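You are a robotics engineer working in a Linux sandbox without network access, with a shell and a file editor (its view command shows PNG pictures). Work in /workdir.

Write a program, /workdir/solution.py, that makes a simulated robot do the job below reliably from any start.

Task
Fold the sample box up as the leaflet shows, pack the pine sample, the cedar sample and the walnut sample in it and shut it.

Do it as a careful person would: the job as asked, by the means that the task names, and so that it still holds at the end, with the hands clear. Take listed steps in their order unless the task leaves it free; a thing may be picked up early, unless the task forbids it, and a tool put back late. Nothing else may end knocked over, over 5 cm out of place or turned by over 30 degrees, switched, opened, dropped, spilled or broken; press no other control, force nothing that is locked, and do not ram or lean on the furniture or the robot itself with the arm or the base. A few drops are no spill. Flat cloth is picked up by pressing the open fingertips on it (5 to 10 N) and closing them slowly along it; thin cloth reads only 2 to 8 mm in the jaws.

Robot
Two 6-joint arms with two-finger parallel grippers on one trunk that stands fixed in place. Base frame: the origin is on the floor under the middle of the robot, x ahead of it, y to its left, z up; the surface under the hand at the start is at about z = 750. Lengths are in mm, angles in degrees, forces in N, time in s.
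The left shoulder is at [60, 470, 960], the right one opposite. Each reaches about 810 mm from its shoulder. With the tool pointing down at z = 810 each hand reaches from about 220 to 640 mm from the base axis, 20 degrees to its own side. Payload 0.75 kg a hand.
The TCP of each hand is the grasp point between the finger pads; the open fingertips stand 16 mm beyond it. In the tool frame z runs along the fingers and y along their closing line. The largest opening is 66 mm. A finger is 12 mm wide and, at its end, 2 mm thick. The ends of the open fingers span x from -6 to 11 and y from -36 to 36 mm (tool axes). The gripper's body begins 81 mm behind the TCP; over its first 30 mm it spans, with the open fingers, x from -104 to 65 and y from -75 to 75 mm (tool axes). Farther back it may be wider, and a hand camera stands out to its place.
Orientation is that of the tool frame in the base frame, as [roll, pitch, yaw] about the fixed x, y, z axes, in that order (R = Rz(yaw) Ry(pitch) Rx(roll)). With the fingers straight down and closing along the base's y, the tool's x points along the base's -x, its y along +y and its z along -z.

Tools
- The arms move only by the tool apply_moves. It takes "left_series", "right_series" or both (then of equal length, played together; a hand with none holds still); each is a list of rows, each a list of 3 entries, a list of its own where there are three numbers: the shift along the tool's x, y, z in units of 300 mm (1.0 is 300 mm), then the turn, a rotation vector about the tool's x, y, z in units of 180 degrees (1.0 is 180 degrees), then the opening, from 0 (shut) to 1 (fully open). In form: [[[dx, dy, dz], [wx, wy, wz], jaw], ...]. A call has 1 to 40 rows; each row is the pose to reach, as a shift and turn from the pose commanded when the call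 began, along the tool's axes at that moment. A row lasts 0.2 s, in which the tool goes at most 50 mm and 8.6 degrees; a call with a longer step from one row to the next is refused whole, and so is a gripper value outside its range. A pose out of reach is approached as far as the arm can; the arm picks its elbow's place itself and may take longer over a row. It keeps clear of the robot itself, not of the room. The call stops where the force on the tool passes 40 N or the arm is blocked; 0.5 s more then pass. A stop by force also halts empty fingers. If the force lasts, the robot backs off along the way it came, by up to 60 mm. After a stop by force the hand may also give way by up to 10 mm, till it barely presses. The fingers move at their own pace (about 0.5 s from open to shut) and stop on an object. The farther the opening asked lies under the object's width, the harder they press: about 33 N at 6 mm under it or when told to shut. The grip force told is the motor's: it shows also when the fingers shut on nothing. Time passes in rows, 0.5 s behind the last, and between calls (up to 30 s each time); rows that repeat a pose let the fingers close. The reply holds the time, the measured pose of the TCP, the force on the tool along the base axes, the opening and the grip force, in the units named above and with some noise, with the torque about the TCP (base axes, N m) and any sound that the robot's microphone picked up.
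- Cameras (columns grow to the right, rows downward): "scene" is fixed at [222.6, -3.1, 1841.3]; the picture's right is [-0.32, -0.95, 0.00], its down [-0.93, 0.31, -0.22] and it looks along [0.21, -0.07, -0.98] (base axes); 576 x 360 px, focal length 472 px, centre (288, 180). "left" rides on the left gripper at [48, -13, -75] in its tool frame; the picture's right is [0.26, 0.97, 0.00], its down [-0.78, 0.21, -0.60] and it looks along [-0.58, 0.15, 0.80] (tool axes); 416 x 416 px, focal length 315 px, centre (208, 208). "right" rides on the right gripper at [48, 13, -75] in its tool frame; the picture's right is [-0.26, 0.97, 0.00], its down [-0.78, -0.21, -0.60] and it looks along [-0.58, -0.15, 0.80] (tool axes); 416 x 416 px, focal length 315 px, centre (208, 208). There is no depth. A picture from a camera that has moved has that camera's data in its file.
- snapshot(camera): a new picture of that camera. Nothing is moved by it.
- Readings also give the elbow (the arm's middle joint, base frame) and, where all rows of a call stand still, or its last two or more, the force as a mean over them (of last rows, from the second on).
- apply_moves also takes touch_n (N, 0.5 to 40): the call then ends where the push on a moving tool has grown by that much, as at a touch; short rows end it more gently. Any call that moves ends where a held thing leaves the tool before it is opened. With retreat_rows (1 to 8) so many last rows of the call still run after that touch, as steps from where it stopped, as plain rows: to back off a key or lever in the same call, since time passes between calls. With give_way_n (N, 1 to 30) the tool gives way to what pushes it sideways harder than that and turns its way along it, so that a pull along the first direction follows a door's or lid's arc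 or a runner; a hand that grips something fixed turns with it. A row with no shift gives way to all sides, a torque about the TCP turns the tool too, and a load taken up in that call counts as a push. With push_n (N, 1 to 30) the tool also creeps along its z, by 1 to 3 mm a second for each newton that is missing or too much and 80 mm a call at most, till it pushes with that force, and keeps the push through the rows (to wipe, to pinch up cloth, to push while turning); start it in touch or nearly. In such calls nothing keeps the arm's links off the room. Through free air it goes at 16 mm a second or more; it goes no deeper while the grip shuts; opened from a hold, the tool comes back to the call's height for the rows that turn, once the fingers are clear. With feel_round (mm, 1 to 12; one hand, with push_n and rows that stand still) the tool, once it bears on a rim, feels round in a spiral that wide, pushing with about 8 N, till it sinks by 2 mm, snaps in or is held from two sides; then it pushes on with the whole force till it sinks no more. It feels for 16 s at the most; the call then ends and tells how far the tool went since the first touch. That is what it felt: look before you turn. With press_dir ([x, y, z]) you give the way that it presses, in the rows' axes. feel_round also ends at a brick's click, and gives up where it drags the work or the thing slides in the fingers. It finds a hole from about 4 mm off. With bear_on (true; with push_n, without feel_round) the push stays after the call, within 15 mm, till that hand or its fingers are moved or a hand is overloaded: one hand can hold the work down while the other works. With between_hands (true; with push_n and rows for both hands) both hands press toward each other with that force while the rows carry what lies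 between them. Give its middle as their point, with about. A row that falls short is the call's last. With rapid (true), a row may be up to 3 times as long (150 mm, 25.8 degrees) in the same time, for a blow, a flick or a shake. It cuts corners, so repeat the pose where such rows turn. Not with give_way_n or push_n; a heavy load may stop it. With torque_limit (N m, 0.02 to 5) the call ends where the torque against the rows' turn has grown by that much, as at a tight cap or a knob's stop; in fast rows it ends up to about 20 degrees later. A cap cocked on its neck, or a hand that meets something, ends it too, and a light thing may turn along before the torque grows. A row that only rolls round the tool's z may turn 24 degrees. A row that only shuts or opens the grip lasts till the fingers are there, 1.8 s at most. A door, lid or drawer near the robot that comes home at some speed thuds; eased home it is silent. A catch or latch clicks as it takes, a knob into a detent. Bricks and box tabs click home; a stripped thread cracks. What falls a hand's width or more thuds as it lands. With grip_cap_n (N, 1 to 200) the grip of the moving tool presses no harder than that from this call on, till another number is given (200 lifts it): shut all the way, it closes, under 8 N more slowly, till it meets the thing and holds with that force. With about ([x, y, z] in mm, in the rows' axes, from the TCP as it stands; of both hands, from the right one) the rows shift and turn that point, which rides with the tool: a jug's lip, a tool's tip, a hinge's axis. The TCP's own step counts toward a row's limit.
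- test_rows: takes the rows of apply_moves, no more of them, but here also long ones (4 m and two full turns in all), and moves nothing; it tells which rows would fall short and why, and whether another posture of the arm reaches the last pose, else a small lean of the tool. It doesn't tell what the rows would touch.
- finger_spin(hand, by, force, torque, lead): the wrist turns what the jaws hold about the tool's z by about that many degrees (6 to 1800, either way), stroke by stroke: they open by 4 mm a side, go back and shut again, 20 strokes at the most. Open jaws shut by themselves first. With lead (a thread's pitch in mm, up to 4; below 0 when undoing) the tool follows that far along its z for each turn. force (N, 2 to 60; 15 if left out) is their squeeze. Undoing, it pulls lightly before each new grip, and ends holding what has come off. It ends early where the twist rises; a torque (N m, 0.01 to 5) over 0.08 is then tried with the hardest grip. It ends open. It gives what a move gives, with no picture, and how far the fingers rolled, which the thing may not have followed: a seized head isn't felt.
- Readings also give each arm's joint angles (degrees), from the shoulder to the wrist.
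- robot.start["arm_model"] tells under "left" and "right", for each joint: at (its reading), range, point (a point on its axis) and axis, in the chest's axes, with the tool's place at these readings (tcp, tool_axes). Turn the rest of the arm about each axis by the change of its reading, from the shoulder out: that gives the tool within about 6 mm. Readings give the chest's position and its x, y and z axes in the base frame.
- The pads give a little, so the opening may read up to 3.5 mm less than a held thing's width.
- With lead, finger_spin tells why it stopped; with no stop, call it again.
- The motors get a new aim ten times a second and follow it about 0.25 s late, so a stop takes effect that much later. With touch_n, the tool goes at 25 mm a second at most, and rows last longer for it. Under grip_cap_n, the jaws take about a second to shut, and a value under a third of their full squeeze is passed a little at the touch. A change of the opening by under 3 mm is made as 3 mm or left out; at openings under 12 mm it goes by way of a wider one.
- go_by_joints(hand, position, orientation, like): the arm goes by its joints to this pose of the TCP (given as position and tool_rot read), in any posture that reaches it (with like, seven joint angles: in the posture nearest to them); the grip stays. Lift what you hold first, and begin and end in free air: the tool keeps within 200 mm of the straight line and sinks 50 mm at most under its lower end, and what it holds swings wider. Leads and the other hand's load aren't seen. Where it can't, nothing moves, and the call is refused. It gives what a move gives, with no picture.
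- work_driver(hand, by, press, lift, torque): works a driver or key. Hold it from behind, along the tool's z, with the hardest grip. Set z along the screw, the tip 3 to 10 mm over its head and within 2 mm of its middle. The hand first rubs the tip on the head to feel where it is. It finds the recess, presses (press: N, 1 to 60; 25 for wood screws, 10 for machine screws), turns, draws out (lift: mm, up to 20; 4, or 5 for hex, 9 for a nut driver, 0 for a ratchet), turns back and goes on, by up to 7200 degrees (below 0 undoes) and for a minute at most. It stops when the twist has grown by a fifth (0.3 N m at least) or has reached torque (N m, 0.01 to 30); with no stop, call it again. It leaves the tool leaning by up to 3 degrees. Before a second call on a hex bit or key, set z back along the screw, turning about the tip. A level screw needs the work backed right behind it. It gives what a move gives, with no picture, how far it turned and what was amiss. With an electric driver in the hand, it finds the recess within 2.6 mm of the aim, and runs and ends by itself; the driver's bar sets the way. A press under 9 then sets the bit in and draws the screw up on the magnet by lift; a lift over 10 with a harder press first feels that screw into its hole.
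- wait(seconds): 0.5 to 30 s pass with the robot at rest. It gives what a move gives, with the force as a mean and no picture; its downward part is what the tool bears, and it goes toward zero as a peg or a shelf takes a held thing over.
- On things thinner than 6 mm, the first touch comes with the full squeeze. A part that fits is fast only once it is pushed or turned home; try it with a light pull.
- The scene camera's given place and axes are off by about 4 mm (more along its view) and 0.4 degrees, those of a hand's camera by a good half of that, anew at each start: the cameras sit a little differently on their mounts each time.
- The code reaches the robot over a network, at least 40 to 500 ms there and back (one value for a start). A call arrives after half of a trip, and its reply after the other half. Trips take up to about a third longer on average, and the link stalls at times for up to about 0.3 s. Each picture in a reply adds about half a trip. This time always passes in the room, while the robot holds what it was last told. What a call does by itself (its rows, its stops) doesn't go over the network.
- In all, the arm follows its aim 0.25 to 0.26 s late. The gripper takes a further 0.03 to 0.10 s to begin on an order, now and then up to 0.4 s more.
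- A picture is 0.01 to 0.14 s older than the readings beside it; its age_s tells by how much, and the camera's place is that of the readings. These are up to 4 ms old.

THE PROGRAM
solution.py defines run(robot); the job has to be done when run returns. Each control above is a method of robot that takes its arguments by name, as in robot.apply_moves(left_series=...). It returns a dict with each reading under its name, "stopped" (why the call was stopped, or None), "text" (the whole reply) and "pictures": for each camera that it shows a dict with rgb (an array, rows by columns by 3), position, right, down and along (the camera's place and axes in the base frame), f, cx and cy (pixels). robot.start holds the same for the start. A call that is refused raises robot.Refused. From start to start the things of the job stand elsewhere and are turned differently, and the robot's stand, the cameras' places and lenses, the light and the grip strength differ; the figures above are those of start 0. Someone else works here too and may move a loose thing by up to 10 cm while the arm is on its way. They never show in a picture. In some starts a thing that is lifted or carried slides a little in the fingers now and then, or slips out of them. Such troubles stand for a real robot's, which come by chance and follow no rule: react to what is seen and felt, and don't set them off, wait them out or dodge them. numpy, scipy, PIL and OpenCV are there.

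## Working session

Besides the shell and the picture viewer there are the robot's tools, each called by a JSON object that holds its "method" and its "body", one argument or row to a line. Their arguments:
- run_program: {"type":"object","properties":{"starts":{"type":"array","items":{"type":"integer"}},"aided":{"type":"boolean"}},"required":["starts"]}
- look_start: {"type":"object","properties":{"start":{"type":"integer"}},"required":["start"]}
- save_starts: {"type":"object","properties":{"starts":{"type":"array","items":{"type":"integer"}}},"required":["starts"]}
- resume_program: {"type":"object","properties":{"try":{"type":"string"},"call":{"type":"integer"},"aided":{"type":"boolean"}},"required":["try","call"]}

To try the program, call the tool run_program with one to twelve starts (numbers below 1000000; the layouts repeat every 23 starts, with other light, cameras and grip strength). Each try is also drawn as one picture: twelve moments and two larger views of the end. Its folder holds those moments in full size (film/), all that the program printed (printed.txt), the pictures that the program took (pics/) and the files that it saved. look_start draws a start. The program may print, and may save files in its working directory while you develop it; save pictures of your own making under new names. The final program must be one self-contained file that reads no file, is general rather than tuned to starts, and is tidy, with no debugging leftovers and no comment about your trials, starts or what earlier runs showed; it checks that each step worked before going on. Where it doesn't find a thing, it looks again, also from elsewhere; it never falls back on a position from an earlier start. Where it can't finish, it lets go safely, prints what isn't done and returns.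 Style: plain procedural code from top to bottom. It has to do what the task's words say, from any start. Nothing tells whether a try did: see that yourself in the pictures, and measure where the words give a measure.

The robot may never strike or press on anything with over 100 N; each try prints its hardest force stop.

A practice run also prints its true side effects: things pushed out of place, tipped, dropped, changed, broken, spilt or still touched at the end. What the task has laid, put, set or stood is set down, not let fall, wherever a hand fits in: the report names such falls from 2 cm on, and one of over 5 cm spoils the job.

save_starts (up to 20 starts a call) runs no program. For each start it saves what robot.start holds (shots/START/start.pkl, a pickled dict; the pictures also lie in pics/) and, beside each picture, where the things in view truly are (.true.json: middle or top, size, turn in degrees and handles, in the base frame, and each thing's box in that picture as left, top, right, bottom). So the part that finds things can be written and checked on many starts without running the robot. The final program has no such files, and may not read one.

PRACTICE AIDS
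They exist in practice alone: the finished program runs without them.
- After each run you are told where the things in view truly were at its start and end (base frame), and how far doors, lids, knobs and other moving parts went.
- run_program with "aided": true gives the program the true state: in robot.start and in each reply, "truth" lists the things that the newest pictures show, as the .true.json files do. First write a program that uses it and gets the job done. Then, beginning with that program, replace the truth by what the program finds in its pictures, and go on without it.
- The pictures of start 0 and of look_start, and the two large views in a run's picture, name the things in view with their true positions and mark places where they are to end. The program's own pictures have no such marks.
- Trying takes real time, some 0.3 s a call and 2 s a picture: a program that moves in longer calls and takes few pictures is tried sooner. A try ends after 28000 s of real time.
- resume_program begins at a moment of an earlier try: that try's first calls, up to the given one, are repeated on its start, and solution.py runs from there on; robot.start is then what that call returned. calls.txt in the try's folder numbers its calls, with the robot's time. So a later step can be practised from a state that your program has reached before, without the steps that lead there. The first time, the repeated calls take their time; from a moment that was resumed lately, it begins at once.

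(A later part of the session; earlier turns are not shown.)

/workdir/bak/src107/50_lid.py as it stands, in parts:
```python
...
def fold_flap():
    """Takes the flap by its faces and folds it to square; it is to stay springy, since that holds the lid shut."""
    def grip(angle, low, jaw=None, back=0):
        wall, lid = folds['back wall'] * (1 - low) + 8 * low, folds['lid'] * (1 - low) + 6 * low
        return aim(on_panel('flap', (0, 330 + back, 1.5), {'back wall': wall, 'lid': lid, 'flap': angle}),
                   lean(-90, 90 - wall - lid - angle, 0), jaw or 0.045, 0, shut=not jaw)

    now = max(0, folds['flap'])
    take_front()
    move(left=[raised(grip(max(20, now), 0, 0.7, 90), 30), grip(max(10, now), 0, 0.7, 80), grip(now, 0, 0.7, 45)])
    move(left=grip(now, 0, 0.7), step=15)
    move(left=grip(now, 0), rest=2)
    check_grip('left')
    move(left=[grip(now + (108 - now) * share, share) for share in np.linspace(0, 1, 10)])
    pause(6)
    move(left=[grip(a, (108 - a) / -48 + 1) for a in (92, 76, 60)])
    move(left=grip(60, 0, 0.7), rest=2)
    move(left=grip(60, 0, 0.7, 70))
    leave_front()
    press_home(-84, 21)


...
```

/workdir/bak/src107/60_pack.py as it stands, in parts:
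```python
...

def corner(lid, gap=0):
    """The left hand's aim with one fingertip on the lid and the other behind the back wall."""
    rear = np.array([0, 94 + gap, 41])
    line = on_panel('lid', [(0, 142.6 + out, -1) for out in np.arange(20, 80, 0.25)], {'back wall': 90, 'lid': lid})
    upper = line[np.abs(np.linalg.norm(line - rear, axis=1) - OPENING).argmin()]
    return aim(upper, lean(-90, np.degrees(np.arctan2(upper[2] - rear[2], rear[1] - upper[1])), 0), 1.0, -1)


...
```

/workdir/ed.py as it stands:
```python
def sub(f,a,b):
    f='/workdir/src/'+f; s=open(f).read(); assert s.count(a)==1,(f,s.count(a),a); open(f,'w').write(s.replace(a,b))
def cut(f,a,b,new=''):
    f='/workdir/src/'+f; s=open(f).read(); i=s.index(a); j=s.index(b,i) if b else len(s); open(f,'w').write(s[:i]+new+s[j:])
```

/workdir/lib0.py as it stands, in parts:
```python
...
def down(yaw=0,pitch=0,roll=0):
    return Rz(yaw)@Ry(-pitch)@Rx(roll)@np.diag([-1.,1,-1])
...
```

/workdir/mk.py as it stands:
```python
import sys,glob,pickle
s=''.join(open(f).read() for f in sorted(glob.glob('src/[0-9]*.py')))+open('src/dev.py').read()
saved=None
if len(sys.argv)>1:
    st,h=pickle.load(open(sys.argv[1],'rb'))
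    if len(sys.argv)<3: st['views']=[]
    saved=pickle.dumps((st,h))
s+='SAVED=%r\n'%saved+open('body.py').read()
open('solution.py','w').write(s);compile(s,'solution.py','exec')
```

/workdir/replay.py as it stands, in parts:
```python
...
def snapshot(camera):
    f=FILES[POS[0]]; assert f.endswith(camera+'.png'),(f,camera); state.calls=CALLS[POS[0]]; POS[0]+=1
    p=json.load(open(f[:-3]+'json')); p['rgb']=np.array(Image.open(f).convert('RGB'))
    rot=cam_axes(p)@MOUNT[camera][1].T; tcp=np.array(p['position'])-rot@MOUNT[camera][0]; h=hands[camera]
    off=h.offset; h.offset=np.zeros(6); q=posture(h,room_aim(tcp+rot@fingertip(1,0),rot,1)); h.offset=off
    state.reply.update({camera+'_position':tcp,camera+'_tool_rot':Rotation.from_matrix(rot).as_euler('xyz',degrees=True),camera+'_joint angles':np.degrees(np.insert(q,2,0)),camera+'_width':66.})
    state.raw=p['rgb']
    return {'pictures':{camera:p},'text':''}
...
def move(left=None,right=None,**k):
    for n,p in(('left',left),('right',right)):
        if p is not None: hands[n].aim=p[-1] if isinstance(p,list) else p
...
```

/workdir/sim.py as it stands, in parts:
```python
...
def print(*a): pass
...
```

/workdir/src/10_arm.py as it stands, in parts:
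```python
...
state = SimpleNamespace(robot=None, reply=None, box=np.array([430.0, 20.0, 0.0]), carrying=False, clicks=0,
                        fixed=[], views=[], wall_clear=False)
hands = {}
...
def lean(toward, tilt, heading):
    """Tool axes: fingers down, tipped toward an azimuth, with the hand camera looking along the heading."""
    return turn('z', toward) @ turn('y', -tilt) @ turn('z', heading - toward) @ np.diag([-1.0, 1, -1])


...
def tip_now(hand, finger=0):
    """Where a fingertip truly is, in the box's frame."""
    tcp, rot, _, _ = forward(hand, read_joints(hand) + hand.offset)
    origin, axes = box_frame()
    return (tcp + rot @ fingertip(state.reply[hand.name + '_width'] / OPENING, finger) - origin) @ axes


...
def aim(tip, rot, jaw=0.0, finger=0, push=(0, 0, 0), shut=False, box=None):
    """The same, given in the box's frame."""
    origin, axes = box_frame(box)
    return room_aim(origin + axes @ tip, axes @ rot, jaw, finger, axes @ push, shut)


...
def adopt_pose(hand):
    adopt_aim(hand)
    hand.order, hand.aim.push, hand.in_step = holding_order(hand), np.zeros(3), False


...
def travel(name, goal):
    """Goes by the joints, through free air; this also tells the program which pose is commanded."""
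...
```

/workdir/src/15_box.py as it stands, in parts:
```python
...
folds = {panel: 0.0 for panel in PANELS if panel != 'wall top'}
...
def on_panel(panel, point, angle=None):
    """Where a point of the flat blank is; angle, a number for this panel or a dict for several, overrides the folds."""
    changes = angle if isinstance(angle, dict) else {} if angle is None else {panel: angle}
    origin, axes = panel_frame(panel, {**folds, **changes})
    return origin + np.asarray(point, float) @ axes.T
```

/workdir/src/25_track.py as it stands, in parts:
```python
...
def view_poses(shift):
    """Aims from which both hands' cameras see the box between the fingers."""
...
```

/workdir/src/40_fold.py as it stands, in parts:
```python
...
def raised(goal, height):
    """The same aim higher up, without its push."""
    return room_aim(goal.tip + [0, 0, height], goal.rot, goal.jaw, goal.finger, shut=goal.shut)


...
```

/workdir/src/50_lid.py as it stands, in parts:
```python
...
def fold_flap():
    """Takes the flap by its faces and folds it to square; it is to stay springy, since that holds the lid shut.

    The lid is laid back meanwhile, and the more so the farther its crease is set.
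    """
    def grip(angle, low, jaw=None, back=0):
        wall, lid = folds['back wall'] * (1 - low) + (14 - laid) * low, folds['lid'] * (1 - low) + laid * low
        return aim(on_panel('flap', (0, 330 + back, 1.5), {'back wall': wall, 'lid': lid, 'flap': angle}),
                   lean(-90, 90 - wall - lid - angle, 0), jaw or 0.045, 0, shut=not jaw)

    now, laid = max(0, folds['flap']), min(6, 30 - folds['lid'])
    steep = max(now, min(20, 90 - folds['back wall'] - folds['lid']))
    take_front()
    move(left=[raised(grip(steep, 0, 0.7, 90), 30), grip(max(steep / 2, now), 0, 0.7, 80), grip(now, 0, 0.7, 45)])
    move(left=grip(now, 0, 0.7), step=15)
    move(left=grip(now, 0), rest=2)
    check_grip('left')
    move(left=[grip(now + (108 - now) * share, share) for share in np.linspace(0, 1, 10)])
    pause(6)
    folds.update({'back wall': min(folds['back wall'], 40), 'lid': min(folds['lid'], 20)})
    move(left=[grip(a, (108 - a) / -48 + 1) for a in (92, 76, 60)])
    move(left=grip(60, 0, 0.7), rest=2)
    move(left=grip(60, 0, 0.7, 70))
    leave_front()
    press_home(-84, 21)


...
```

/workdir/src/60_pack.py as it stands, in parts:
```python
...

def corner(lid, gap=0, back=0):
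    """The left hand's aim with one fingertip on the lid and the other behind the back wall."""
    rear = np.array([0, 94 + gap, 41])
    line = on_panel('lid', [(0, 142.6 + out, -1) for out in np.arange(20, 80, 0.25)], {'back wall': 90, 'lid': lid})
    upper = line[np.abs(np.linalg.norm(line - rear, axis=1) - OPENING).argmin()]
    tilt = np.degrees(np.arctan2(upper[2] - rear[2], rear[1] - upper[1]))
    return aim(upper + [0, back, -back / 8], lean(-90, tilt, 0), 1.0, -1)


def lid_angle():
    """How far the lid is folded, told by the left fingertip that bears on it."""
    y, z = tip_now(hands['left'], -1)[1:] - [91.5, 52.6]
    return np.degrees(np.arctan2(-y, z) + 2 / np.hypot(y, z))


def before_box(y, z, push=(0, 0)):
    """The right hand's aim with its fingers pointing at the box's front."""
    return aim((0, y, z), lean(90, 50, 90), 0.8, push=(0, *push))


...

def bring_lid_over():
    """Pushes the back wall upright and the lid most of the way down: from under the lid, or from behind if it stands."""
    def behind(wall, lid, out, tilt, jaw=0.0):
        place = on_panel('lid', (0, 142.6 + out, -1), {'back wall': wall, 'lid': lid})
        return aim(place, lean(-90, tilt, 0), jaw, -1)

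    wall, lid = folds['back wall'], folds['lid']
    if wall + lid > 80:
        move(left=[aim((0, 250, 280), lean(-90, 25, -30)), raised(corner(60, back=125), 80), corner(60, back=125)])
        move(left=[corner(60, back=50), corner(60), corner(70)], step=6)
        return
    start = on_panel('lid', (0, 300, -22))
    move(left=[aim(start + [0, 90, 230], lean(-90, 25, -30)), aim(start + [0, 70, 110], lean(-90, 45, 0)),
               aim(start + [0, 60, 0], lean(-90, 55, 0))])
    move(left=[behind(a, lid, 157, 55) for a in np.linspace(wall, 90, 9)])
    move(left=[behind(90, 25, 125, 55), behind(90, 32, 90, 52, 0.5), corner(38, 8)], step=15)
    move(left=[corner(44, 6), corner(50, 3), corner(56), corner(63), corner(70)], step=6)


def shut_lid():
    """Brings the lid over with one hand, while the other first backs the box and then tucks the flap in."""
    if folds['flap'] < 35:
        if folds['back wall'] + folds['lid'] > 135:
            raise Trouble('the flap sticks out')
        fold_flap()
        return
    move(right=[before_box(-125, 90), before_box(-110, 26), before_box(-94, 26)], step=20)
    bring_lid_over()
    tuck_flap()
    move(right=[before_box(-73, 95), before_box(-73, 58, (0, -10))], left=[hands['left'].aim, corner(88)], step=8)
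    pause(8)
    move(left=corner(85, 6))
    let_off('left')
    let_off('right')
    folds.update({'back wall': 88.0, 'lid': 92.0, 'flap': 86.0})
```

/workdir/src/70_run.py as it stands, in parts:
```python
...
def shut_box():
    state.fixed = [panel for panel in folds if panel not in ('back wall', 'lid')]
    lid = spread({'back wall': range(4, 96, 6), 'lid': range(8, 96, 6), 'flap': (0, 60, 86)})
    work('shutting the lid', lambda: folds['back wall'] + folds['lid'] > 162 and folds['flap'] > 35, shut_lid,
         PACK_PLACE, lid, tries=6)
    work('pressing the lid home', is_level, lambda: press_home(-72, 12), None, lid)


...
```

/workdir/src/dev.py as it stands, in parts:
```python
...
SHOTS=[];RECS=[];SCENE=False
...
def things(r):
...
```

```bash
cd /workdir && cat src/10_arm.py src/15_box.py && cat src/dev.py
```

```text
"""Folds the sample box, packs the three wood samples in it and shuts it."""
import itertools
import re
from types import SimpleNamespace

import cv2
import numpy as np
from scipy import ndimage
from scipy.optimize import least_squares
from scipy.spatial import cKDTree
from scipy.spatial.transform import Rotation

TABLE = 750.0
JOINTS = [0, 1, 3, 4, 5, 6]                              # the readings that belong to real joints
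SPRING = np.array([82.0, 250, 220, 30, 70, 21])          # N m / rad
LAG = np.radians([0.24, 0.72, 0.52, 0.2, 0.17, 0.35])      # by which friction keeps each joint behind
SAG = np.radians([0.0, 0.16, 0.13, 0.0, 0.0, 0.0])       # per N m of the arm's own weight
OPENING = 66.0

state = SimpleNamespace(robot=None, reply=None, box=np.array([430.0, 20.0, 0.0]), carrying=False, clicks=0,
                        fixed=[], views=[], wall_clear=False)
hands = {}


class Trouble(Exception):
    """A step did not work."""


# ---------------------------------------------------------------- geometry

def turn(axis, degrees):
    """Rotation matrix about 'x', 'y' or 'z'."""
    return Rotation.from_euler(axis, degrees, degrees=True).as_matrix()


def spin(vector):
    """Rotation matrix of a rotation vector."""
    return cv2.Rodrigues(np.asarray(vector, float))[0]


def rotvec(matrix):
    return Rotation.from_matrix(matrix).as_rotvec()


def lean(toward, tilt, heading):
    """Tool axes: fingers down, tipped toward an azimuth, with the hand camera looking along the heading."""
    return turn('z', toward) @ turn('y', -tilt) @ turn('z', heading - toward) @ np.diag([-1.0, 1, -1])


def box_frame(box=None):
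    x, y, yaw = state.box if box is None else box
    return np.array([x, y, TABLE]), turn('z', yaw)


# ---------------------------------------------------------------- arm model

def forward(hand, q):
    """TCP, tool axes, Jacobian and joint points for the joint angles q."""
    rot, shift, axes, points = np.eye(3), np.zeros(3), [], []
    for axis, point, angle in zip(hand.axes, hand.points, q - hand.zero):
        axes.append(rot @ axis)
        points.append(rot @ point + shift)
        joint = spin(axis * angle)
        shift = shift + rot @ (point - joint @ point)
        rot = rot @ joint
    axes, points, tcp = np.array(axes), np.array(points), rot @ hand.tcp + shift
    return tcp, rot @ hand.tool, np.vstack([np.cross(axes, tcp - points).T, axes.T]), points


def inverse(hand, tcp, rot, q):
    """Joint angles for a tool pose, found from q on, and what is left of the distance."""
    weight = np.array([1, 1, 1, 200, 200, 200.0])
    for _ in range(60):
        p, r, jacobian, _ = forward(hand, q)
        miss = np.r_[tcp - p, rotvec(rot @ r.T)] * weight
        if np.linalg.norm(miss) < 0.02:
            break
        jacobian = jacobian * weight[:, None]
        step = np.linalg.solve(jacobian.T @ jacobian + 4 * np.eye(6), jacobian.T @ miss)
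        q = q + step * min(1, 0.3 / np.abs(step).max())
    return q, np.linalg.norm(miss)


def own_weight(hand, q):
    """Torque of the arm's weight at each joint, in N m."""
    tcp, rot, jacobian, p = forward(hand, q)
    torque = np.zeros(6)
    for centre, mass, last in ((0.4 * p[1] + 0.6 * p[2], 0.8, 1), (0.6 * p[2] + 0.4 * p[4], 0.35, 2),
                               (0.15 * p[2] + 0.85 * p[4], 0.4, 3), (tcp - 125 * rot[:, 2], 0.8, 5)):
        moments = np.cross(centre - p[:last + 1], [0, 0, -9.81e-3 * mass])
        torque[:last + 1] += (moments * jacobian[3:, :last + 1].T).sum(1)
    return torque


def make_hand(name, start):
    model, chest = start['arm_model'][name], np.array([0, 0, 960.0])
    axes = np.array(model['axis'])[JOINTS]
    u, _, v = np.linalg.svd(np.array(model['tool_axes']).T)
    return SimpleNamespace(
        name=name, sign=1 if name == 'left' else -1, zero=np.radians(model['at'])[JOINTS],
        axes=axes / np.linalg.norm(axes, axis=1)[:, None], points=np.array(model['point'])[JOINTS] + chest,
        tcp=np.array(model['tcp']) + chest, tool=u @ v, limits=np.radians(model['range'])[JOINTS],
        offset=np.zeros(6), mount=np.zeros(6), bias=np.zeros(6), drag=np.zeros(6), order=None, aim=None,
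        in_step=False)


def read_pose(hand):
    rot = Rotation.from_euler('xyz', state.reply[hand.name + '_tool_rot'], degrees=True).as_matrix()
    return np.array(state.reply[hand.name + '_position'], float), rot


def read_joints(hand):
    return inverse(hand, *read_pose(hand), np.radians(state.reply[hand.name + '_joint angles'])[JOINTS])[0]


def fingertip(jaw, finger):
    """The end of a finger in tool axes; finger is -1 or 1, or 0 for the point between the two."""
    return np.array([2.8, finger * jaw * OPENING / 2, 16.0])


def tip_now(hand, finger=0):
    """Where a fingertip truly is, in the box's frame."""
    tcp, rot, _, _ = forward(hand, read_joints(hand) + hand.offset)
    origin, axes = box_frame()
    return (tcp + rot @ fingertip(state.reply[hand.name + '_width'] / OPENING, finger) - origin) @ axes


# ---------------------------------------------------------------- motion

def call(control, **arguments):
    """Calls one of the robot's controls, keeps its readings and counts the clicks that were heard."""
    try:
        reply = getattr(state.robot, control)(**arguments)
    except state.robot.Refused as refusal:
        raise Trouble('%s was refused: %s' % (control, refusal))
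    state.clicks += reply['text'].count('click')
    if control != 'snapshot':
        state.reply = reply
    return reply


def room_aim(tip, rot, jaw=0.0, finger=0, push=(0, 0, 0), shut=False):
    """A place for a fingertip, with the force that it is to exert there, in the robot's base frame.

    With shut, the jaws are told to close fully, and jaw is the opening at which the work will stop them.
    """
    return SimpleNamespace(tip=np.array(tip, float), rot=rot, jaw=jaw, finger=finger, push=np.array(push, float),
                           shut=shut)


def aim(tip, rot, jaw=0.0, finger=0, push=(0, 0, 0), shut=False, box=None):
    """The same, given in the box's frame."""
    origin, axes = box_frame(box)
    return room_aim(origin + axes @ tip, axes @ rot, jaw, finger, axes @ push, shut)


def in_reach(hand, goal):
    """The same aim, with the hand leant toward its shoulder as far as the arm's length asks for."""
    rot = goal.rot
    for _ in range(60):
        wrist = goal.tip - rot @ (fingertip(goal.jaw, goal.finger) + [0, 0, 200]) - hand.points[1]
        if np.linalg.norm(wrist) < min(596, 591 + wrist[2] / 4):
            break
        rot = spin(np.cross(rot[:, 2], wrist) / 60000) @ rot
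    return room_aim(goal.tip, rot, goal.jaw, goal.finger, goal.push, goal.shut)


def tip_of(goal, finger):
    return goal.tip + goal.rot @ (fingertip(goal.jaw, finger) - fingertip(goal.jaw, goal.finger))


def between(a, b, share):
    start = tip_of(a, b.finger)
    return room_aim(start + (b.tip - start) * share, a.rot @ spin(rotvec(a.rot.T @ b.rot) * share),
                    a.jaw + (b.jaw - a.jaw) * share, b.finger, a.push + (b.push - a.push) * share, b.shut)


def joints_for(hand, goal, q):
    """The joint readings at which the hand truly is at the goal."""
    q, miss = inverse(hand, goal.tip - goal.rot @ fingertip(goal.jaw, goal.finger), goal.rot, q + hand.offset)
    if miss > 1:
        raise Trouble('a pose is out of the %s arm\'s reach' % hand.name)
    return q - hand.offset


def order_for(hand, goal, q):
    """The pose to command so that the soft arm, against its weight and friction, rests at q and pushes as asked."""
    jacobian = forward(hand, q)[2]
    lever = goal.rot @ fingertip(goal.jaw, goal.finger)
    torque = (jacobian[:3].T @ goal.push + jacobian[3:].T @ np.cross(lever, goal.push)) / 1000
    return forward(hand, q + torque / SPRING - SAG * own_weight(hand, q) + LAG * hand.drag + hand.bias)[:2]


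def adopt_aim(hand):
    """Takes the measured pose as the aim from which the next move begins."""
    tcp, rot, _, _ = forward(hand, read_joints(hand) + hand.offset)
    old = hand.aim or room_aim(tcp, rot, 1.0)
    hand.aim = room_aim(tcp + rot @ fingertip(old.jaw, 0), rot, old.jaw, 0, old.push, old.shut)


def holding_order(hand):
    """The commanded pose after a stop: the one that just bears the arm's weight where it is."""
    q = read_joints(hand)
    return forward(hand, q - SAG * own_weight(hand, q))[:2]


def adopt_pose(hand):
    adopt_aim(hand)
    hand.order, hand.aim.push, hand.in_step = holding_order(hand), np.zeros(3), False


def move(step=30.0, swing=6.5, rest=0, left=None, right=None, **options):
    """Takes one or both hands through their aims, by at most step mm and swing degrees a row."""
    paths = {name: [in_reach(hands[name], goal) for goal in (path if isinstance(path, list) else [path])]
             for name, path in (('left', left), ('right', right)) if path is not None}
    goals = {name: [hands[name].aim] for name in paths}
    for i in range(max(len(path) for path in paths.values())):
        legs = {name: (goals[name][-1], path[min(i, len(path) - 1)]) for name, path in paths.items()}
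        count = max(max(np.linalg.norm(b.tip - tip_of(a, b.finger)) / step, np.linalg.norm(b.push - a.push) / 6,
                        np.degrees(np.linalg.norm(rotvec(a.rot.T @ b.rot))) / swing, 1) for a, b in legs.values())
        count = int(np.ceil(count - 1e-6))
        for name, (a, b) in legs.items():
            goals[name] += [between(a, b, k / count) for k in range(1, count + 1)]
    rows = {}
    for name in paths:
        hand, q = hands[name], read_joints(hands[name])
        rows[name] = []
        for goal in goals[name][1:] + goals[name][-1:] * rest:
            q, before = joints_for(hand, goal, q), q
            hand.drag = np.clip(hand.drag + (q - before) / np.radians(0.15), -1, 1)
            hand.bias *= np.exp(-np.abs(q - before) / np.radians(12))
            rows[name].append((order_for(hand, goal, q), goal))
    send(rows, **options)


def send(rows, **options):
    """Plays rows of (commanded pose, aim), 40 to a call. Card that slides out between the fingers doesn't end them."""
    while any(rows.values()):
        series = {}
        for name, part in rows.items():
            p0, r0 = hands[name].order
            series[name + '_series'] = [[list((p - p0) @ r0 / 300), list(rotvec(r0.T @ r) / np.pi),
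                                         0.0 if goal.shut else float(goal.jaw)] for (p, r), goal in part[:40]]
        call('apply_moves', **series, **options, **({'rapid': True} if too_long(series) else {}))
        for name, part in rows.items():
            hands[name].order, hands[name].aim = part[:40][-1]
        trace(rows)
        stop, played = state.reply['stopped'], 40
        if stop and 'left the tool' in stop and not state.carrying:
            count = max(len(part) for part in rows.values())
            played = min(int(re.search(r'row (\d+)', state.reply['text']).group(1)), count - 1)
            for name, hand in hands.items():
                rows.setdefault(name, [(hand.order, hand.aim)] * count)
                hand.order, hand.in_step = holding_order(hand), False
        elif stop:
            for hand in hands.values():
                adopt_pose(hand)
            raise Trouble('a move was stopped: %s' % stop)
        for name in rows:
            if name + ' hand out of reach' in state.reply['text']:
                adopt_pose(hands[name])
                raise Trouble('the %s hand fell short of a pose' % name)
        rows = {name: part[played:] for name, part in rows.items()}


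def too_long(series):
    for rows in series.values():
        shifts = np.diff([[0, 0, 0]] + [row[0] for row in rows], axis=0) * 300
        turns = Rotation.from_rotvec(np.array([[0, 0, 0]] + [row[1] for row in rows]) * np.pi)
        swings = np.degrees((turns[:-1].inv() * turns[1:]).magnitude())
        if np.linalg.norm(shifts, axis=1).max() > 49 or swings.max() > 8.5:
            return True
    return False


def settle(*names, within=1.5, tries=4):
    """In free air, corrects the hands until their fingertips are where they were aimed."""
    for _ in range(tries):
        todo = {}
        for name in names:
            hand, q = hands[name], read_joints(hands[name])
            miss = joints_for(hand, hand.aim, q) - q
            if np.linalg.norm(forward(hand, q)[2][:3] @ miss) > within:
                hand.bias += miss * np.where(miss * hand.drag > 0, 0.9, 0.3)
                todo[name] = hand.aim
        if not todo:
            break
        move(**todo)


def posture(hand, goal):
    """The joint readings for a goal with the elbow up and the wrist unwound."""
    facing = np.arctan2(hand.sign * 470 - goal.tip[1], goal.tip[0] - 60) * hand.sign
    heading = np.arctan2(-goal.rot[1, 0], -goal.rot[0, 0])
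    roll = (heading * hand.sign + facing + np.pi) % (2 * np.pi) - np.pi
    return joints_for(hand, goal, np.array([facing, 0.4, 1.5, 0, 1.2, roll]))


def travel(name, goal):
    """Goes by the joints, through free air; this also tells the program which pose is commanded."""
    hand = hands[name]
    q = posture(hand, goal)
    hand.drag, hand.bias = np.sign(q - read_joints(hand)), np.zeros(6)
    tcp, rot = order_for(hand, goal, q)
    call('go_by_joints', hand=name, position=list(tcp), like=list(np.degrees(np.insert(q, 2, 0))),
         orientation=list(Rotation.from_matrix(rot).as_euler('xyz', degrees=True)))
    hand.order, hand.aim, hand.in_step = (tcp, rot), goal, True
    trace({name: 0})


def unwind(name):
    """In free air, rolls a hand back by a quarter turn if its wrist is wound far."""
    hand, q = hands[name], read_joints(hands[name])
    if abs(q[5]) > np.radians(100):
        q[5] -= np.sign(q[5]) * np.pi / 2
        move(**{name: room_aim(hand.aim.tip + [0, 0, 50], forward(hand, q + hand.offset)[1], hand.aim.jaw)}, swing=8)


# ---------------------------------------------------------------- the box

# panel: (the panel that it hangs on, the direction in which it lies when flat, how far out its crease runs)
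PANELS = {
    'far side': ('floor', 0, 86.5), 'near side': ('floor', 180, 86.5),
    'far front ear': ('far side', -90, 88), 'near front ear': ('near side', -90, 88),
    'far back ear': ('far side', 90, 88), 'near back ear': ('near side', 90, 88),
    'front wall': ('floor', -90, 91.5), 'wall top': ('front wall', -90, 142.6), 'inner wall': ('wall top', -90, 149.5),
    'back wall': ('floor', 90, 91.5), 'lid': ('back wall', 90, 142.6), 'flap': ('lid', 90, 316),
    'far wing': ('lid', 0, 81.6), 'near wing': ('lid', 180, 81.6)}
SIDES = {1: 'far', -1: 'near'}
ENDS = {1: 'back', -1: 'front'}

# how far each panel is folded, in degrees; the narrow wall top is taken to be folded as far as the inner wall
folds = {panel: 0.0 for panel in PANELS if panel != 'wall top'}


def ray(angle):
    """Unit vectors along and across a direction in a plane."""
    along = np.array([np.cos(np.radians(angle)), np.sin(np.radians(angle))])
    return along, np.array([-along[1], along[0]])


def all_frames(angles):
    """For each panel, the shift and turn that take its points from the flat blank to their place in the box's frame."""
    frames = {'floor': (np.zeros(3), np.eye(3))}
    for panel, (parent, outward, distance) in PANELS.items():
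        out, axis = ray(outward)
        angle = np.radians(angles.get(panel, angles['inner wall']))
        hinge, fold = np.array([*out * distance, 1.5]), spin(np.array([*-axis, 0]) * angle)
        origin, axes = frames[parent]
        frames[panel] = origin + axes @ (hinge - fold @ hinge), axes @ fold
    return frames


def panel_frame(panel, angles):
    return all_frames(angles)[panel]


def on_panel(panel, point, angle=None):
    """Where a point of the flat blank is; angle, a number for this panel or a dict for several, overrides the folds."""
    changes = angle if isinstance(angle, dict) else {} if angle is None else {panel: angle}
    origin, axes = panel_frame(panel, {**folds, **changes})
    return origin + np.asarray(point, float) @ axes.T

import pickle, os
np.set_printoptions(suppress=True,precision=1,linewidth=200)
state.calls=0; state.verbose=True
import sys,traceback
def log(*a):
    with open('log.txt','a') as f: print(*a,file=f)
def trace(rows):
    r=state.reply
    extra=[l[:150] for l in r['text'].split('\n') if not l.startswith(('t:','left_','right_','chest','left joints','right joints','stops so'))]
    o,ax=box_frame(); fr=sys._getframe(1)
    while fr.f_code.co_name in('send','move','travel'): fr=fr.f_back
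    out='#%d %.0fs %s'%(state.calls,r['t'],fr.f_code.co_name)
    for n,h in hands.items():
        F=np.array(r[n+'_force'])@ax
        if n not in rows and np.linalg.norm(h.aim.push)<1: continue
        t=tip_now(h,h.aim.finger)
        out+=' | %s%s %s e%s F%s %.0f w%.1f/%.0f'%(n[0],'' if n in rows else '*',t.round().astype(int),t-(h.aim.tip-o)@ax,F.round().astype(int),np.linalg.norm(F),r[n+'_width'],r[n+'_finger_force'])
    for n in rows:
        q=np.array(r[n+'_joint angles'])[JOINTS]; L=np.degrees(hands[n].limits); m=np.minimum(q-L[:,0],L[:,1]-q)
        if (m+[0,5.5,0,0,2,0]).min()<9: extra.append('NEAR LIMIT %s %s'%(n,q))
        if np.linalg.norm(r[n+'_force'])>34: extra.append('HIGH FORCE')
    out=re.sub(' +',' ',out).replace('[ ','[')
    log(out,*extra)
    if state.verbose or [l for l in extra if 'left the tool' not in l and 'click' not in l]: print(out,*extra)
def guarded(f):
    try: f()
    except Exception as e: print('FAILED',state.calls,[x.name for x in traceback.extract_tb(e.__traceback__)][1:],repr(e)[:120])
SHOTS=[];RECS=[];SCENE=False
class Wrap:
    def __init__(s,r): s.r=r; s.Refused=r.Refused; s.start=r.start
    def __getattr__(s,k):
        def f(**kw):
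            state.calls+=1; r=getattr(s.r,k)(**kw)
            if k=='snapshot': SHOTS.append((kw['camera'],r['pictures'][kw['camera']],{k:v for k,v in state.reply.items() if k.startswith(('left_','right_'))},r.get('truth')))
            return r
        return f
def things(r):
    t=r.get('truth',[]); t=t['things'] if isinstance(t,dict) else t
    T={x['name'].replace('sample box ',''):x for x in t}
    if 'sample box' in T and not('back wall' in T and 'lid' in T):
        b=T['sample box'];S=state.__dict__.setdefault('seen',{});ob=[]
        for k,p in(('lid',(0,229.3,1.5)),('flap',(0,336.5,1.5)),('far wing',(101.7,233,1.5)),('near wing',(-101.7,233,1.5))):
            if NAMES[k] in T: ob.append((k,p,(np.array(T[NAMES[k]]['centre'])-b['centre'])@turn('z',b['yaw'])+[0,0,1.5],T[NAMES[k]]))
        def ms(x):
            a={'back wall':x[0],'lid':x[1]};r=[(x[0]-S.get('back wall',0))*.01,(x[1]-S.get('lid',0))*.01]
            for k,p,c,t in ob:
                r+=list((on_panel(k,p,{**a,k:t['now']})-c)[1:])
                if 'wing' in k: r+=[30*((np.degrees(np.arctan2(*(np.array(t['axis'])@turn('z',b['yaw']))[:0:-1]))-x[0]-x[1]+90)%180-90)]
            for i,k in enumerate(a):
                if k in T: r.append(50*(x[i]-T[k]['now']))
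            return r
        if ob:
            x=least_squares(ms,[S.get('back wall',0),S.get('lid',0)]).x
            T.setdefault('back wall',{'now':round(x[0],1)});T.setdefault('lid',{'now':round(x[1],1)})
    state.__dict__.setdefault('seen',{}).update({k:v['now'] for k,v in T.items() if 'now' in v})
    return T
def truth(*cams):
    T={}
    for c in cams or('scene',): T.update(things(state.robot.snapshot(camera=c)))
    b=T.get('sample box',{})
    new={''.join(w[0] for w in k.split()):round(v['now']) for k,v in T.items() if 'now' in v}
    old=state.__dict__.setdefault('told',{})
    ch={k:v for k,v in sorted(new.items()) if abs(v-old.get(k,0))>=2}; old.update(ch)
    print('  T',*[int(c) for c in b.get('centre',[])],b.get('yaw'),b.get('tilt'),' '.join('%s=%d'%kv for kv in ch.items()))
    return T
def save(tag,quiet=False):
    pickle.dump(({k:v for k,v in vars(state).items() if k not in('robot','reply')}|{'folds':folds},hands),open('state_%s.pkl'%tag,'wb'))
    if not quiet: print('SAVED',tag,'call',state.calls)
def begin(robot):
    state.robot=Wrap(robot); state.reply=robot.start
    if SAVED:
        s,h=pickle.loads(SAVED); vars(state).update(s); hands.update(h); state.verbose=True; folds.update({k:v for k,v in s.get('folds',{}).items() if k in folds})
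        for x in hands.values(): vars(x.aim).setdefault('shut',False); vars(x).setdefault('in_step',False)
        if 'left_position' not in state.reply: state.reply=state.robot.wait(seconds=.5)
    else:
        for n in('left','right'): hands[n]=make_hand(n,robot.start); adopt_pose(hands[n])
NAMES={k:k.replace('far','right').replace('near','left').replace('wing','lid wing').replace('flap','lid flap') for k in PANELS}
def true_folds(*cams):
    T={}
    for c in cams or('scene',): T.update(things(state.robot.snapshot(camera=c)))
    return {k:state.seen[v] for k,v in NAMES.items() if v in state.seen}
def true_box():
    b=things(state.robot.snapshot(camera='scene'))['sample box']; return np.array([*b['centre'][:2],b['yaw']])
def anchor(): state.anchor=state.box-true_box()
def cheat():
    state.box=true_box()+state.anchor; folds.update(true_folds())
def keep(tag,*names):
    vs=[take_view(n) for n in names]; T=true_folds('scene',*names)
    pickle.dump((vs,state.box,true_box()+state.anchor,{**folds,**T},hands),open('view_%s.pkl'%tag,'wb'))
def front(tag=''):
    T={}
    for c in('scene','left','right'): T.update(things(state.robot.r.snapshot(camera=c))); state.calls+=1
    f={k:T[v]['now'] for k,v in NAMES.items() if v in T}; b=T.get('sample box')
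    a={k:f.get(k,np.nan) for k in('front wall','wall top','inner wall')}
    print('  ',tag,state.calls,*a.values(),'ears',f.get('near front ear'),f.get('far front ear'),'sides',f.get('near side'),f.get('far side'),'tab',on_panel('inner wall',(0,-201,1.5),a)[1:] if np.isfinite(list(a.values())).all() else '','moved',np.array([*b['centre'][:2],b['yaw']])+state.anchor-state.box if b else '')
def where(panel,flat):
    T=things(state.robot.snapshot(camera='scene'))
    if NAMES[panel] in T:
        o,ax=box_frame(); print('  model-truth',panel,on_panel(panel,flat)-(T[NAMES[panel]]['centre']+np.array([*state.anchor[:2],0])-o)@ax)
def resync(*ns):
    for n in ns: adopt_aim(hands[n]); travel(n,raised(hands[n].aim,1))
def true_samples():
    T={}
    for c in('scene','right'): T.update(things(state.robot.snapshot(camera=c)))
    return {k.split()[0]:np.array([*v['centre'][:2],v['yaw']])+state.anchor*[1,1,0] for k,v in T.items() if k.endswith(' sample')}
ab=lambda k:''.join(w[0] for w in k.split())
def record(tag,share=None):
    T={}
    if SCENE and tag not in('close','held','found') and 'truth' in state.robot.start: T.update(things(state.robot.r.snapshot(camera='scene'))); state.calls+=1
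    for c,p,r,t in SHOTS: T.update(things({'truth':t or []}))
    f={k:T[v]['now'] for k,v in NAMES.items() if v in T}
    b=T.get('sample box'); tb=None if b is None else np.array([*b['centre'][:2],b['yaw']])
    S={k.split()[0]:np.array([*v['centre'],v['yaw'],v['tilt']]) for k,v in T.items() if k.endswith(' sample')}
    state.__dict__.setdefault('samples',{}).update(S)
    if tb is not None and tag=='look' and not hasattr(state,'anchor'): state.anchor=state.box-tb
    RECS.append(dict(tag=tag,step=getattr(state,'step',''),call=state.calls,shots=[s[:3] for s in SHOTS],est=(state.box.copy(),dict(folds)),share=share,box=tb,folds=f,samples=S,anchor=getattr(state,'anchor',None),arms={n:(h.offset,h.mount) for n,h in hands.items()}))
    SHOTS.clear(); pickle.dump(RECS,open('recs.pkl','wb'))
    if tag!='look': return
    old=state.__dict__.setdefault('told',{})
    if 'wall top' in f and 'inner wall' in f: f={**f,'inner wall':(f['wall top']+f['inner wall'])/2}
    ch=[k for k,v in folds.items() if abs(v-old.get(k,0))>=3 or abs(v-f.get(k,v))>5]; old.update({k:folds[k] for k in ch})
    e='' if tb is None or np.all(np.abs(state.box-state.anchor-tb)<[3,3,1.2]) else 'e%s'%(state.box-state.anchor-tb).round()
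    line='%d %s %.2f %d,%d,%.0f %s '%(state.calls,ab(getattr(state,'step','')),share,*state.box,e)+' '.join('%s=%d%s'%(ab(k),round(folds[k]),'(%d)'%round(f[k]) if abs(folds[k]-f.get(k,folds[k]))>3 else '') for k in ch)
    log('==',line); (share<.8 or state.verbose) and print(line); save(str(state.calls),True)
run_all=run
def run(robot):
    begin(robot); state.verbose=False; guarded(job)
```

```bash
cd /workdir && cp -r src bak/src108pre && python3 - <<'E'
from ed import *
sub('50_lid.py','''holds the lid shut.

    The lid is laid back meanwhile, and the more so the farther its crease is set.
    """''','''holds the lid shut."""''')
sub('50_lid.py',"(14 - laid) * low, folds['lid'] * (1 - low) + laid * low","8 * low, folds['lid'] * (1 - low) + 6 * low")
sub('50_lid.py',"now, laid = max(0, folds['flap']), min(6, 30 - folds['lid'])","now = max(0, folds['flap'])")
sub('60_pack.py',"upper + [0, back, -back / 8]","upper + [0, back, -min(back / 3, 15)]")
cut('60_pack.py','def bring_lid_over','def shut_lid','''def bring_lid_over():
    """Gets behind the lid, from under it unless it stands, pushes the back wall upright and the lid most of the way down."""
    def under(wall):
        return aim(on_panel('lid', (0, 300, -1), {'back wall': wall}), lean(-90, 55, 0), 0, -1)

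    if folds['back wall'] + folds['lid'] > 80:
        move(left=[aim((0, 250, 280), lean(-90, 25, -30)), raised(corner(30, back=115), 100), corner(30, back=115)])
    else:
        start = on_panel('lid', (0, 300, -22))
        move(left=[aim(start + [0, 90, 230], lean(-90, 25, -30)), aim(start + [0, 70, 110], lean(-90, 45, 0)),
                   aim(start + [0, 60, 0], lean(-90, 55, 0))])
        move(left=[under(wall) for wall in np.linspace(folds['back wall'], 103 - folds['lid'], 9)])
    move(left=corner(30, back=45), step=15)
    move(left=[corner(33, back=20), corner(38, 8), corner(44, 6), corner(50, 3), corner(56), corner(63), corner(70)],
         step=6)


''')
E
cat > body.py <<'E'
def job():
    state.verbose=False
    for n in hands: adopt_pose(hands[n]); travel(n,view_poses(0)[n])
    real=tuck_flap; L=look
    def bad():
        globals()['tuck_flap']=real
        print('first approach Fl',np.round(state.reply['left_force']), 'lid est %.0f'%lid_angle())
        move(right=[before_box(-125, 26), before_box(-130, 105)], step=20); move(left=corner(84),step=4)
    def lk(*g):
        L(*g); T={}
        for c,p,r,t in LAST: T.update(things({'truth':t or []}))
        print(state.calls,state.box,[round(folds[k]) for k in('back wall','lid','flap')],[T.get(k,{}).get('now') for k in('back wall','lid','lid flap','left lid wing','right lid wing')])
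    R=record
    def rec(*a): LAST[:]=SHOTS; R(*a)
    LAST=[]
    globals().update(tuck_flap=bad,look=lk,record=rec)
    shut_box()
E
python3 mk.py runs/107_start520/state_403.pkl
```

```text
(no output)
```

{"method": "resume_program", "body": {
  "try": "107_start520",
  "call": 403,
  "aided": true
}}

```text
start 520: the program ran to its end; ended at 1062 s after 106 calls; force stops 4, the hardest at 52 N; side effects: none; picture: runs/114_start520/film.png
truly, at the start (base frame, mm): sample box middle [453.0, 42.0, 751.0], turned 19.0 degrees; pine sample middle [371.0, -297.0, 763.0], turned -70.0 degrees; sample box inside top [452.0, 44.0, 753.0], turned 19.0 degrees; cedar sample middle [467.0, -294.0, 763.0], turned -62.0 degrees; walnut sample middle [588.0, -279.0, 763.0], turned -114.0 degrees; sample box left side middle [346.0, 6.0, 751.0], turned to 0.0 degrees (shut 90.0, open 0.0); sample box left back ear middle [309.0, 117.0, 751.0], turned to 0.0 degrees (shut 90.0, open 0.0); sample box left front ear middle [384.0, -105.0, 751.0], turned to -0.0 degrees (shut 90.0, open 0.0); sample box back wall middle [415.0, 153.0, 751.0], turned to -0.0 degrees (shut 90.0, open 0.0); sample box left lid wing middle [281.0, 230.0, 751.0], turned to 0.0 degrees (shut 90.0, open 0.0); sample box front wall middle [490.0, -69.0, 751.0], turned to -0.0 degrees (shut 90.0, open 0.0); sample box wall top middle [499.0, -96.0, 751.0], turned to -0.0 degrees (shut 90.0, open 0.0); sample box inner wall middle [509.0, -123.0, 751.0], turned to 0.0 degrees (shut 90.0, open 0.0); sample box lid middle [379.0, 259.0, 751.0], turned to 0.0 degrees (shut 90.0, open 0.0); sample box right side middle [559.0, 78.0, 751.0], turned to 0.0 degrees (shut 90.0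, open 0.0); sample box right back ear middle [521.0, 189.0, 751.0], turned to 0.0 degrees (shut 90.0, open 0.0)
truly, at the end (base frame, mm): sample box middle [396.0, 46.0, 751.0], turned 0.0 degrees; pine sample middle [443.0, 45.0, 766.0], turned -88.0 degrees; sample box inside top [396.0, 48.0, 753.0], turned 0.0 degrees; cedar sample middle [344.0, 46.0, 766.0], turned -93.0 degrees; walnut sample middle [395.0, 48.0, 766.0], turned -91.0 degrees; sample box lid flap middle [397.0, 231.0, 944.0], turned to 61.5 degrees (shut 90.0, open 0.0); sample box wall top middle [395.0, -42.0, 803.0], turned to 86.7 degrees (shut 90.0, open 0.0); sample box front wall middle [395.0, -46.0, 777.0], turned to 89.4 degrees (shut 90.0, open 0.0); sample box inner wall middle [395.0, -39.0, 778.0], turned to 92.4 degrees (shut 90.0, open 0.0); sample box left lid wing middle [314.0, 199.0, 857.0], turned to 88.4 degrees (shut 90.0, open 0.0); sample box lid middle [397.0, 216.0, 847.0], turned to 54.1 degrees (shut 90.0, open 0.0); sample box right lid wing middle [479.0, 198.0, 857.0], turned to 89.1 degrees (shut 90.0, open 0.0); sample box right side middle [483.0, 45.0, 777.0], turned to 89.7 degrees (shut 90.0, open 0.0); sample box left side middle [309.0, 47.0, 777.0], turned to 89.6 degrees (shut 90.0, open 0.0); sample box right back ear middle [455.0, 131.0, 777.0], turned to 96.6 degrees (shut 90.0, open 0.0); sample box left back ear middle [338.0, 133.0, 777.0], turned to 93.5 degrees (shut 90.0, open 0.0)
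truly, parts that move: sample box left side turns from 90 (shut) to 0 (open) degrees: 0 at the start, 0 to 90 on the way, 89.6 at the end; sample box left back ear turns from 90 (shut) to 0 (open) degrees: 0 at the start, 0 to 119.8 on the way, 93.5 at the end; sample box left front ear turns from 90 (shut) to 0 (open) degrees: -0 at the start, -0 to -0 on the way, -0 at the end; sample box back wall turns from 90 (shut) to 0 (open) degrees: -0 at the start, -0 to 90.6 on the way, 20.3 at the end; sample box left lid wing turns from 90 (shut) to 0 (open) degrees: 0 at the start, 0 to 98 on the way, 88.4 at the end; sample box front wall turns from 90 (shut) to 0 (open) degrees: -0 at the start, -0 to 90.5 on the way, 89.4 at the end; sample box wall top turns from 90 (shut) to 0 (open) degrees: -0 at the start, -0 to 89 on the way, 86.7 at the end; sample box inner wall turns from 90 (shut) to 0 (open) degrees: 0 at the start, 0 to 92.4 on the way, 92.4 at the end
first approach Fl [-4.  6.  4.] lid est 66
420 [395.2  46.2   0. ] [54, 50, 0] [49.3, 55.3, -3.3, 88.3, 89.0]
443 [393.5  47.    0.2] [11, 31, 60] [np.float64(9.9), 31.4, 57.2, 88.3, 88.9]
#447 926s bring_lid_over | l [6 87 179] e[5.5 -24.9 93. ] F[0 1 -5] 5 w51.4/0 stopped in row 7 (left hand): the force on the tool passed its limit at 40 N (the readings are from after the stop); the commanded pose is now the mea
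shutting the lid: a move was stopped: stopped in row 7 (left hand): the force on the tool passed its limit at 40 N (the readings are from after the stop); the commanded pose is now the measured one
457 [398.6  50.2  -0.1] [13, 46, 60] [np.float64(13.3), 44.8, 61.5, 88.5, 89.2]
#461 961s bring_lid_over | l [5 90 169] e[4.9 -21.3 82.7] F[-1 1 2] 3 w63.0/2 stopped in row 8 (left hand): the force on the tool passed its limit at 51 N (the readings are from after the stop); the commanded pose is now the mea
shutting the lid: a move was stopped: stopped in row 8 (left hand): the force on the tool passed its limit at 51 N (the readings are from after the stop); the commanded pose is now the measured one
471 [403.1  49.9  -0.2] [22, 44, 60] [np.float64(15.7), 53.9, 61.6, 88.5, 89.2]
#475 996s bring_lid_over | l [2 77 220] e[2.4 -34.6 133.9] F[-2 2 3] 4 w40.5/0 stopped in row 5 (left hand): the force on the tool passed its limit at 52 N (the readings are from after the stop); the commanded pose is now the mea
shutting the lid: a move was stopped: stopped in row 5 (left hand): the force on the tool passed its limit at 52 N (the readings are from after the stop); the commanded pose is now the measured one
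483 [389.   49.9  -6.9] [17, 53, 60] [np.float64(16.0), 54.0, 61.6, 88.4, 89.2]
495 [393.9  42.7   0. ] [14, 55, 60] [np.float64(14.5), 52.5, 61.6, 88.4, 89.1]
#499 1045s bring_lid_over | l [4 89 183] e[3.5 -22.7 97.4] F[0 2 1] 3 w58.5/2 stopped in row 7 (left hand): the force on the tool passed its limit at 42 N (the readings are from after the stop); the commanded pose is now the mea
shutting the lid: a move was stopped: stopped in row 7 (left hand): the force on the tool passed its limit at 42 N (the readings are from after the stop); the commanded pose is now the measured one
509 [396.4  44.8  -0.1] [17, 54, 60] [np.float64(16.0), 54.1, 61.5, 88.4, 89.1]
FAILED 509 ['job', 'shut_box', 'work'] Trouble('shutting the lid did not work')
```

```bash
cd /workdir && python3 - <<'E'
from ed import *
cut('60_pack.py','def bring_lid_over','def shut_lid','''def bring_lid_over():
    """Pushes the back wall upright, from under the lid unless that stands, and then the lid most of the way down.

    The wall has to come first, or the wings butt against the back ears.
    """
    def behind(tip):
        return aim(tip, lean(-90, 55, 0), 0, -1)

    if folds['back wall'] + folds['lid'] > 80:
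        move(left=[aim((0, 250, 280), lean(-90, 25, -30)), behind((0, 190, 130)), behind((0, 160, 60))])
    else:
        start = on_panel('lid', (0, 300, -22))
        move(left=[aim(start + [0, 90, 230], lean(-90, 25, -30)), aim(start + [0, 70, 110], lean(-90, 45, 0)),
                   behind(start + [0, 60, 0])])
        move(left=[behind(on_panel('lid', (0, 300, -1), {'back wall': wall}))
                   for wall in np.linspace(folds['back wall'], 85 - folds['lid'], 8)])
    move(left=[behind((0, 122, 60)), behind((0, 116, 36)), behind((0, 102, 38))], step=12)
    move(left=[corner(38, 8), corner(44, 6), corner(50, 3), corner(56), corner(63), corner(70)], step=6)


''')
sub('60_pack.py','def corner(lid, gap=0, back=0):','def corner(lid, gap=0):')
sub('60_pack.py',"""    tilt = np.degrees(np.arctan2(upper[2] - rear[2], rear[1] - upper[1]))
    return aim(upper + [0, back, -min(back / 3, 15)], lean(-90, tilt, 0), 1.0, -1)""","    return aim(upper, lean(-90, np.degrees(np.arctan2(upper[2] - rear[2], rear[1] - upper[1])), 0), 1.0, -1)")
E
cat > body.py <<'E'
def job():
    state.verbose=False
    for n in hands: adopt_pose(hands[n]); travel(n,view_poses(0)[n])
    real=tuck_flap; L=look; M=move
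    def bad():
        globals()['tuck_flap']=real
        move(right=[before_box(-125, 26), before_box(-130, 105)], step=20); move(left=corner(84),step=4)
    def lk(*g):
        L(*g); T={}
        for c,p,r,t in LAST: T.update(things({'truth':t or []}))
        print(state.calls,state.box,[round(folds[k]) for k in('back wall','lid','flap')],[T.get(k,{}).get('now') for k in('back wall','lid','lid flap','left lid wing','right lid wing')])
    def spy(**k):
        if sys._getframe(1).f_code.co_name!='bring_lid_over' or 'step' not in k: return M(**k)
        path=k.pop('left')
        for i,g in enumerate(path):
            if k['step']==12 or i in(0,2,5):
                M(left=path[last[0]:i+1],**k); last[0]=i+1
                T=things(state.robot.snapshot(camera='scene'))
                print('   ',tip_now(hands['left'],-1).round(),'F%.0f'%np.linalg.norm(state.reply['left_force']),[float(T.get(x,{}).get('now',-1)) for x in('back wall','lid')])
        last[0]=0
    last=[0]
    R=record
    def rec(*a): LAST[:]=SHOTS; R(*a); last[0]=0
    LAST=[]
    globals().update(tuck_flap=bad,look=lk,record=rec,move=spy)
    shut_box()
E
python3 mk.py runs/107_start520/state_403.pkl
```

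```text
(no output)
```

{"method": "resume_program", "body": {
  "try": "107_start520",
  "call": 403,
  "aided": true
}}

```text
start 520: the program ran to its end; ended at 977 s after 82 calls; force stops 0; side effects: none; picture: runs/115_start520/film.png
truly, at the start (base frame, mm): sample box middle [453.0, 42.0, 751.0], turned 19.0 degrees; pine sample middle [371.0, -297.0, 763.0], turned -70.0 degrees; sample box inside top [452.0, 44.0, 753.0], turned 19.0 degrees; cedar sample middle [467.0, -294.0, 763.0], turned -62.0 degrees; walnut sample middle [588.0, -279.0, 763.0], turned -114.0 degrees; sample box left side middle [346.0, 6.0, 751.0], turned to 0.0 degrees (shut 90.0, open 0.0); sample box left back ear middle [309.0, 117.0, 751.0], turned to 0.0 degrees (shut 90.0, open 0.0); sample box left front ear middle [384.0, -105.0, 751.0], turned to -0.0 degrees (shut 90.0, open 0.0); sample box back wall middle [415.0, 153.0, 751.0], turned to -0.0 degrees (shut 90.0, open 0.0); sample box left lid wing middle [281.0, 230.0, 751.0], turned to 0.0 degrees (shut 90.0, open 0.0); sample box front wall middle [490.0, -69.0, 751.0], turned to -0.0 degrees (shut 90.0, open 0.0); sample box wall top middle [499.0, -96.0, 751.0], turned to -0.0 degrees (shut 90.0, open 0.0); sample box inner wall middle [509.0, -123.0, 751.0], turned to 0.0 degrees (shut 90.0, open 0.0); sample box lid middle [379.0, 259.0, 751.0], turned to 0.0 degrees (shut 90.0, open 0.0); sample box right side middle [559.0, 78.0, 751.0], turned to 0.0 degrees (shut 90.0, open 0.0); sample box right back ear middle [521.0, 189.0, 751.0], turned to 0.0 degrees (shut 90.0, open 0.0)
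truly, at the end (base frame, mm): sample box wall top middle [403.0, -45.0, 803.0], turned to 89.2 degrees (shut 90.0, open 0.0); sample box front wall middle [403.0, -48.0, 777.0], turned to 89.5 degrees (shut 90.0, open 0.0); sample box lid flap middle [403.0, -37.0, 780.0], turned to 85.7 degrees (shut 90.0, open 0.0); sample box inner wall middle [403.0, -42.0, 777.0], turned to 91.0 degrees (shut 90.0, open 0.0); sample box lid middle [403.0, 51.0, 802.0], turned to 93.0 degrees (shut 90.0, open 0.0); sample box left lid wing middle [320.0, 47.0, 782.0], turned to 88.0 degrees (shut 90.0, open 0.0); sample box right side middle [490.0, 44.0, 777.0], turned to 90.0 degrees (shut 90.0, open 0.0); sample box left side middle [317.0, 43.0, 777.0], turned to 90.0 degrees (shut 90.0, open 0.0); sample box back wall middle [403.0, 136.0, 777.0], turned to 87.5 degrees (shut 90.0, open 0.0)
truly, parts that move: sample box left side turns from 90 (shut) to 0 (open) degrees: 0 at the start, 0 to 90 on the way, 90 at the end; sample box left back ear turns from 90 (shut) to 0 (open) degrees: 0 at the start, 0 to 107.7 on the way, 89.5 at the end; sample box left front ear turns from 90 (shut) to 0 (open) degrees: -0 at the start, -0 to -0 on the way, -0 at the end; sample box back wall turns from 90 (shut) to 0 (open) degrees: -0 at the start, -0 to 91.2 on the way, 87.5 at the end; sample box left lid wing turns from 90 (shut) to 0 (open) degrees: 0 at the start, 0 to 88.4 on the way, 88 at the end; sample box front wall turns from 90 (shut) to 0 (open) degrees: -0 at the start, -0 to 90.5 on the way, 89.5 at the end; sample box wall top turns from 90 (shut) to 0 (open) degrees: -0 at the start, -0 to 89.2 on the way, 89.2 at the end; sample box inner wall turns from 90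 (shut) to 0 (open) degrees: 0 at the start, 0 to 92 on the way, 91 at the end
    [  2. 126.  58.] F10 [58.9, 22.5]
    [  7. 121.  42.] F17 [54.9, 19.4]
    [ 13. 114.  43.] F22 [59.4, 18.3]
    [ 9. 73. 92.] F9 [90.7, 33.5]
    [15. 68. 89.] F10 [91.2, 43.9]
    [ 6. 42. 77.] F10 [91.0, 63.3]
430 [398.3  39.2  -0.6] [50, 56, 0] [49.9, 55.9, -3.9, 88.0, 88.3]
455 [399.8  41.6  -0.2] [13, 31, 60] [np.float64(10.3), 32.7, 56.4, 88.0, 88.3]
    [  2. 125.  59.] F8 [48.8, 57.1]
    [  7. 122.  41.] F18 [51.1, 46.8]
    [ 13. 116.  42.] F21 [55.2, 45.8]
    [ 2. 65. 93.] F6 [76.8, 57.3]
    [ 3. 54. 89.] F7 [81.7, 59.9]
    [ 3. 39. 76.] F9 [87.1, 71.2]
485 [404.1  43.8   0.4] [83, 92, 60] [87.5, 93.0, 85.7, 88.0, 88.3]
```

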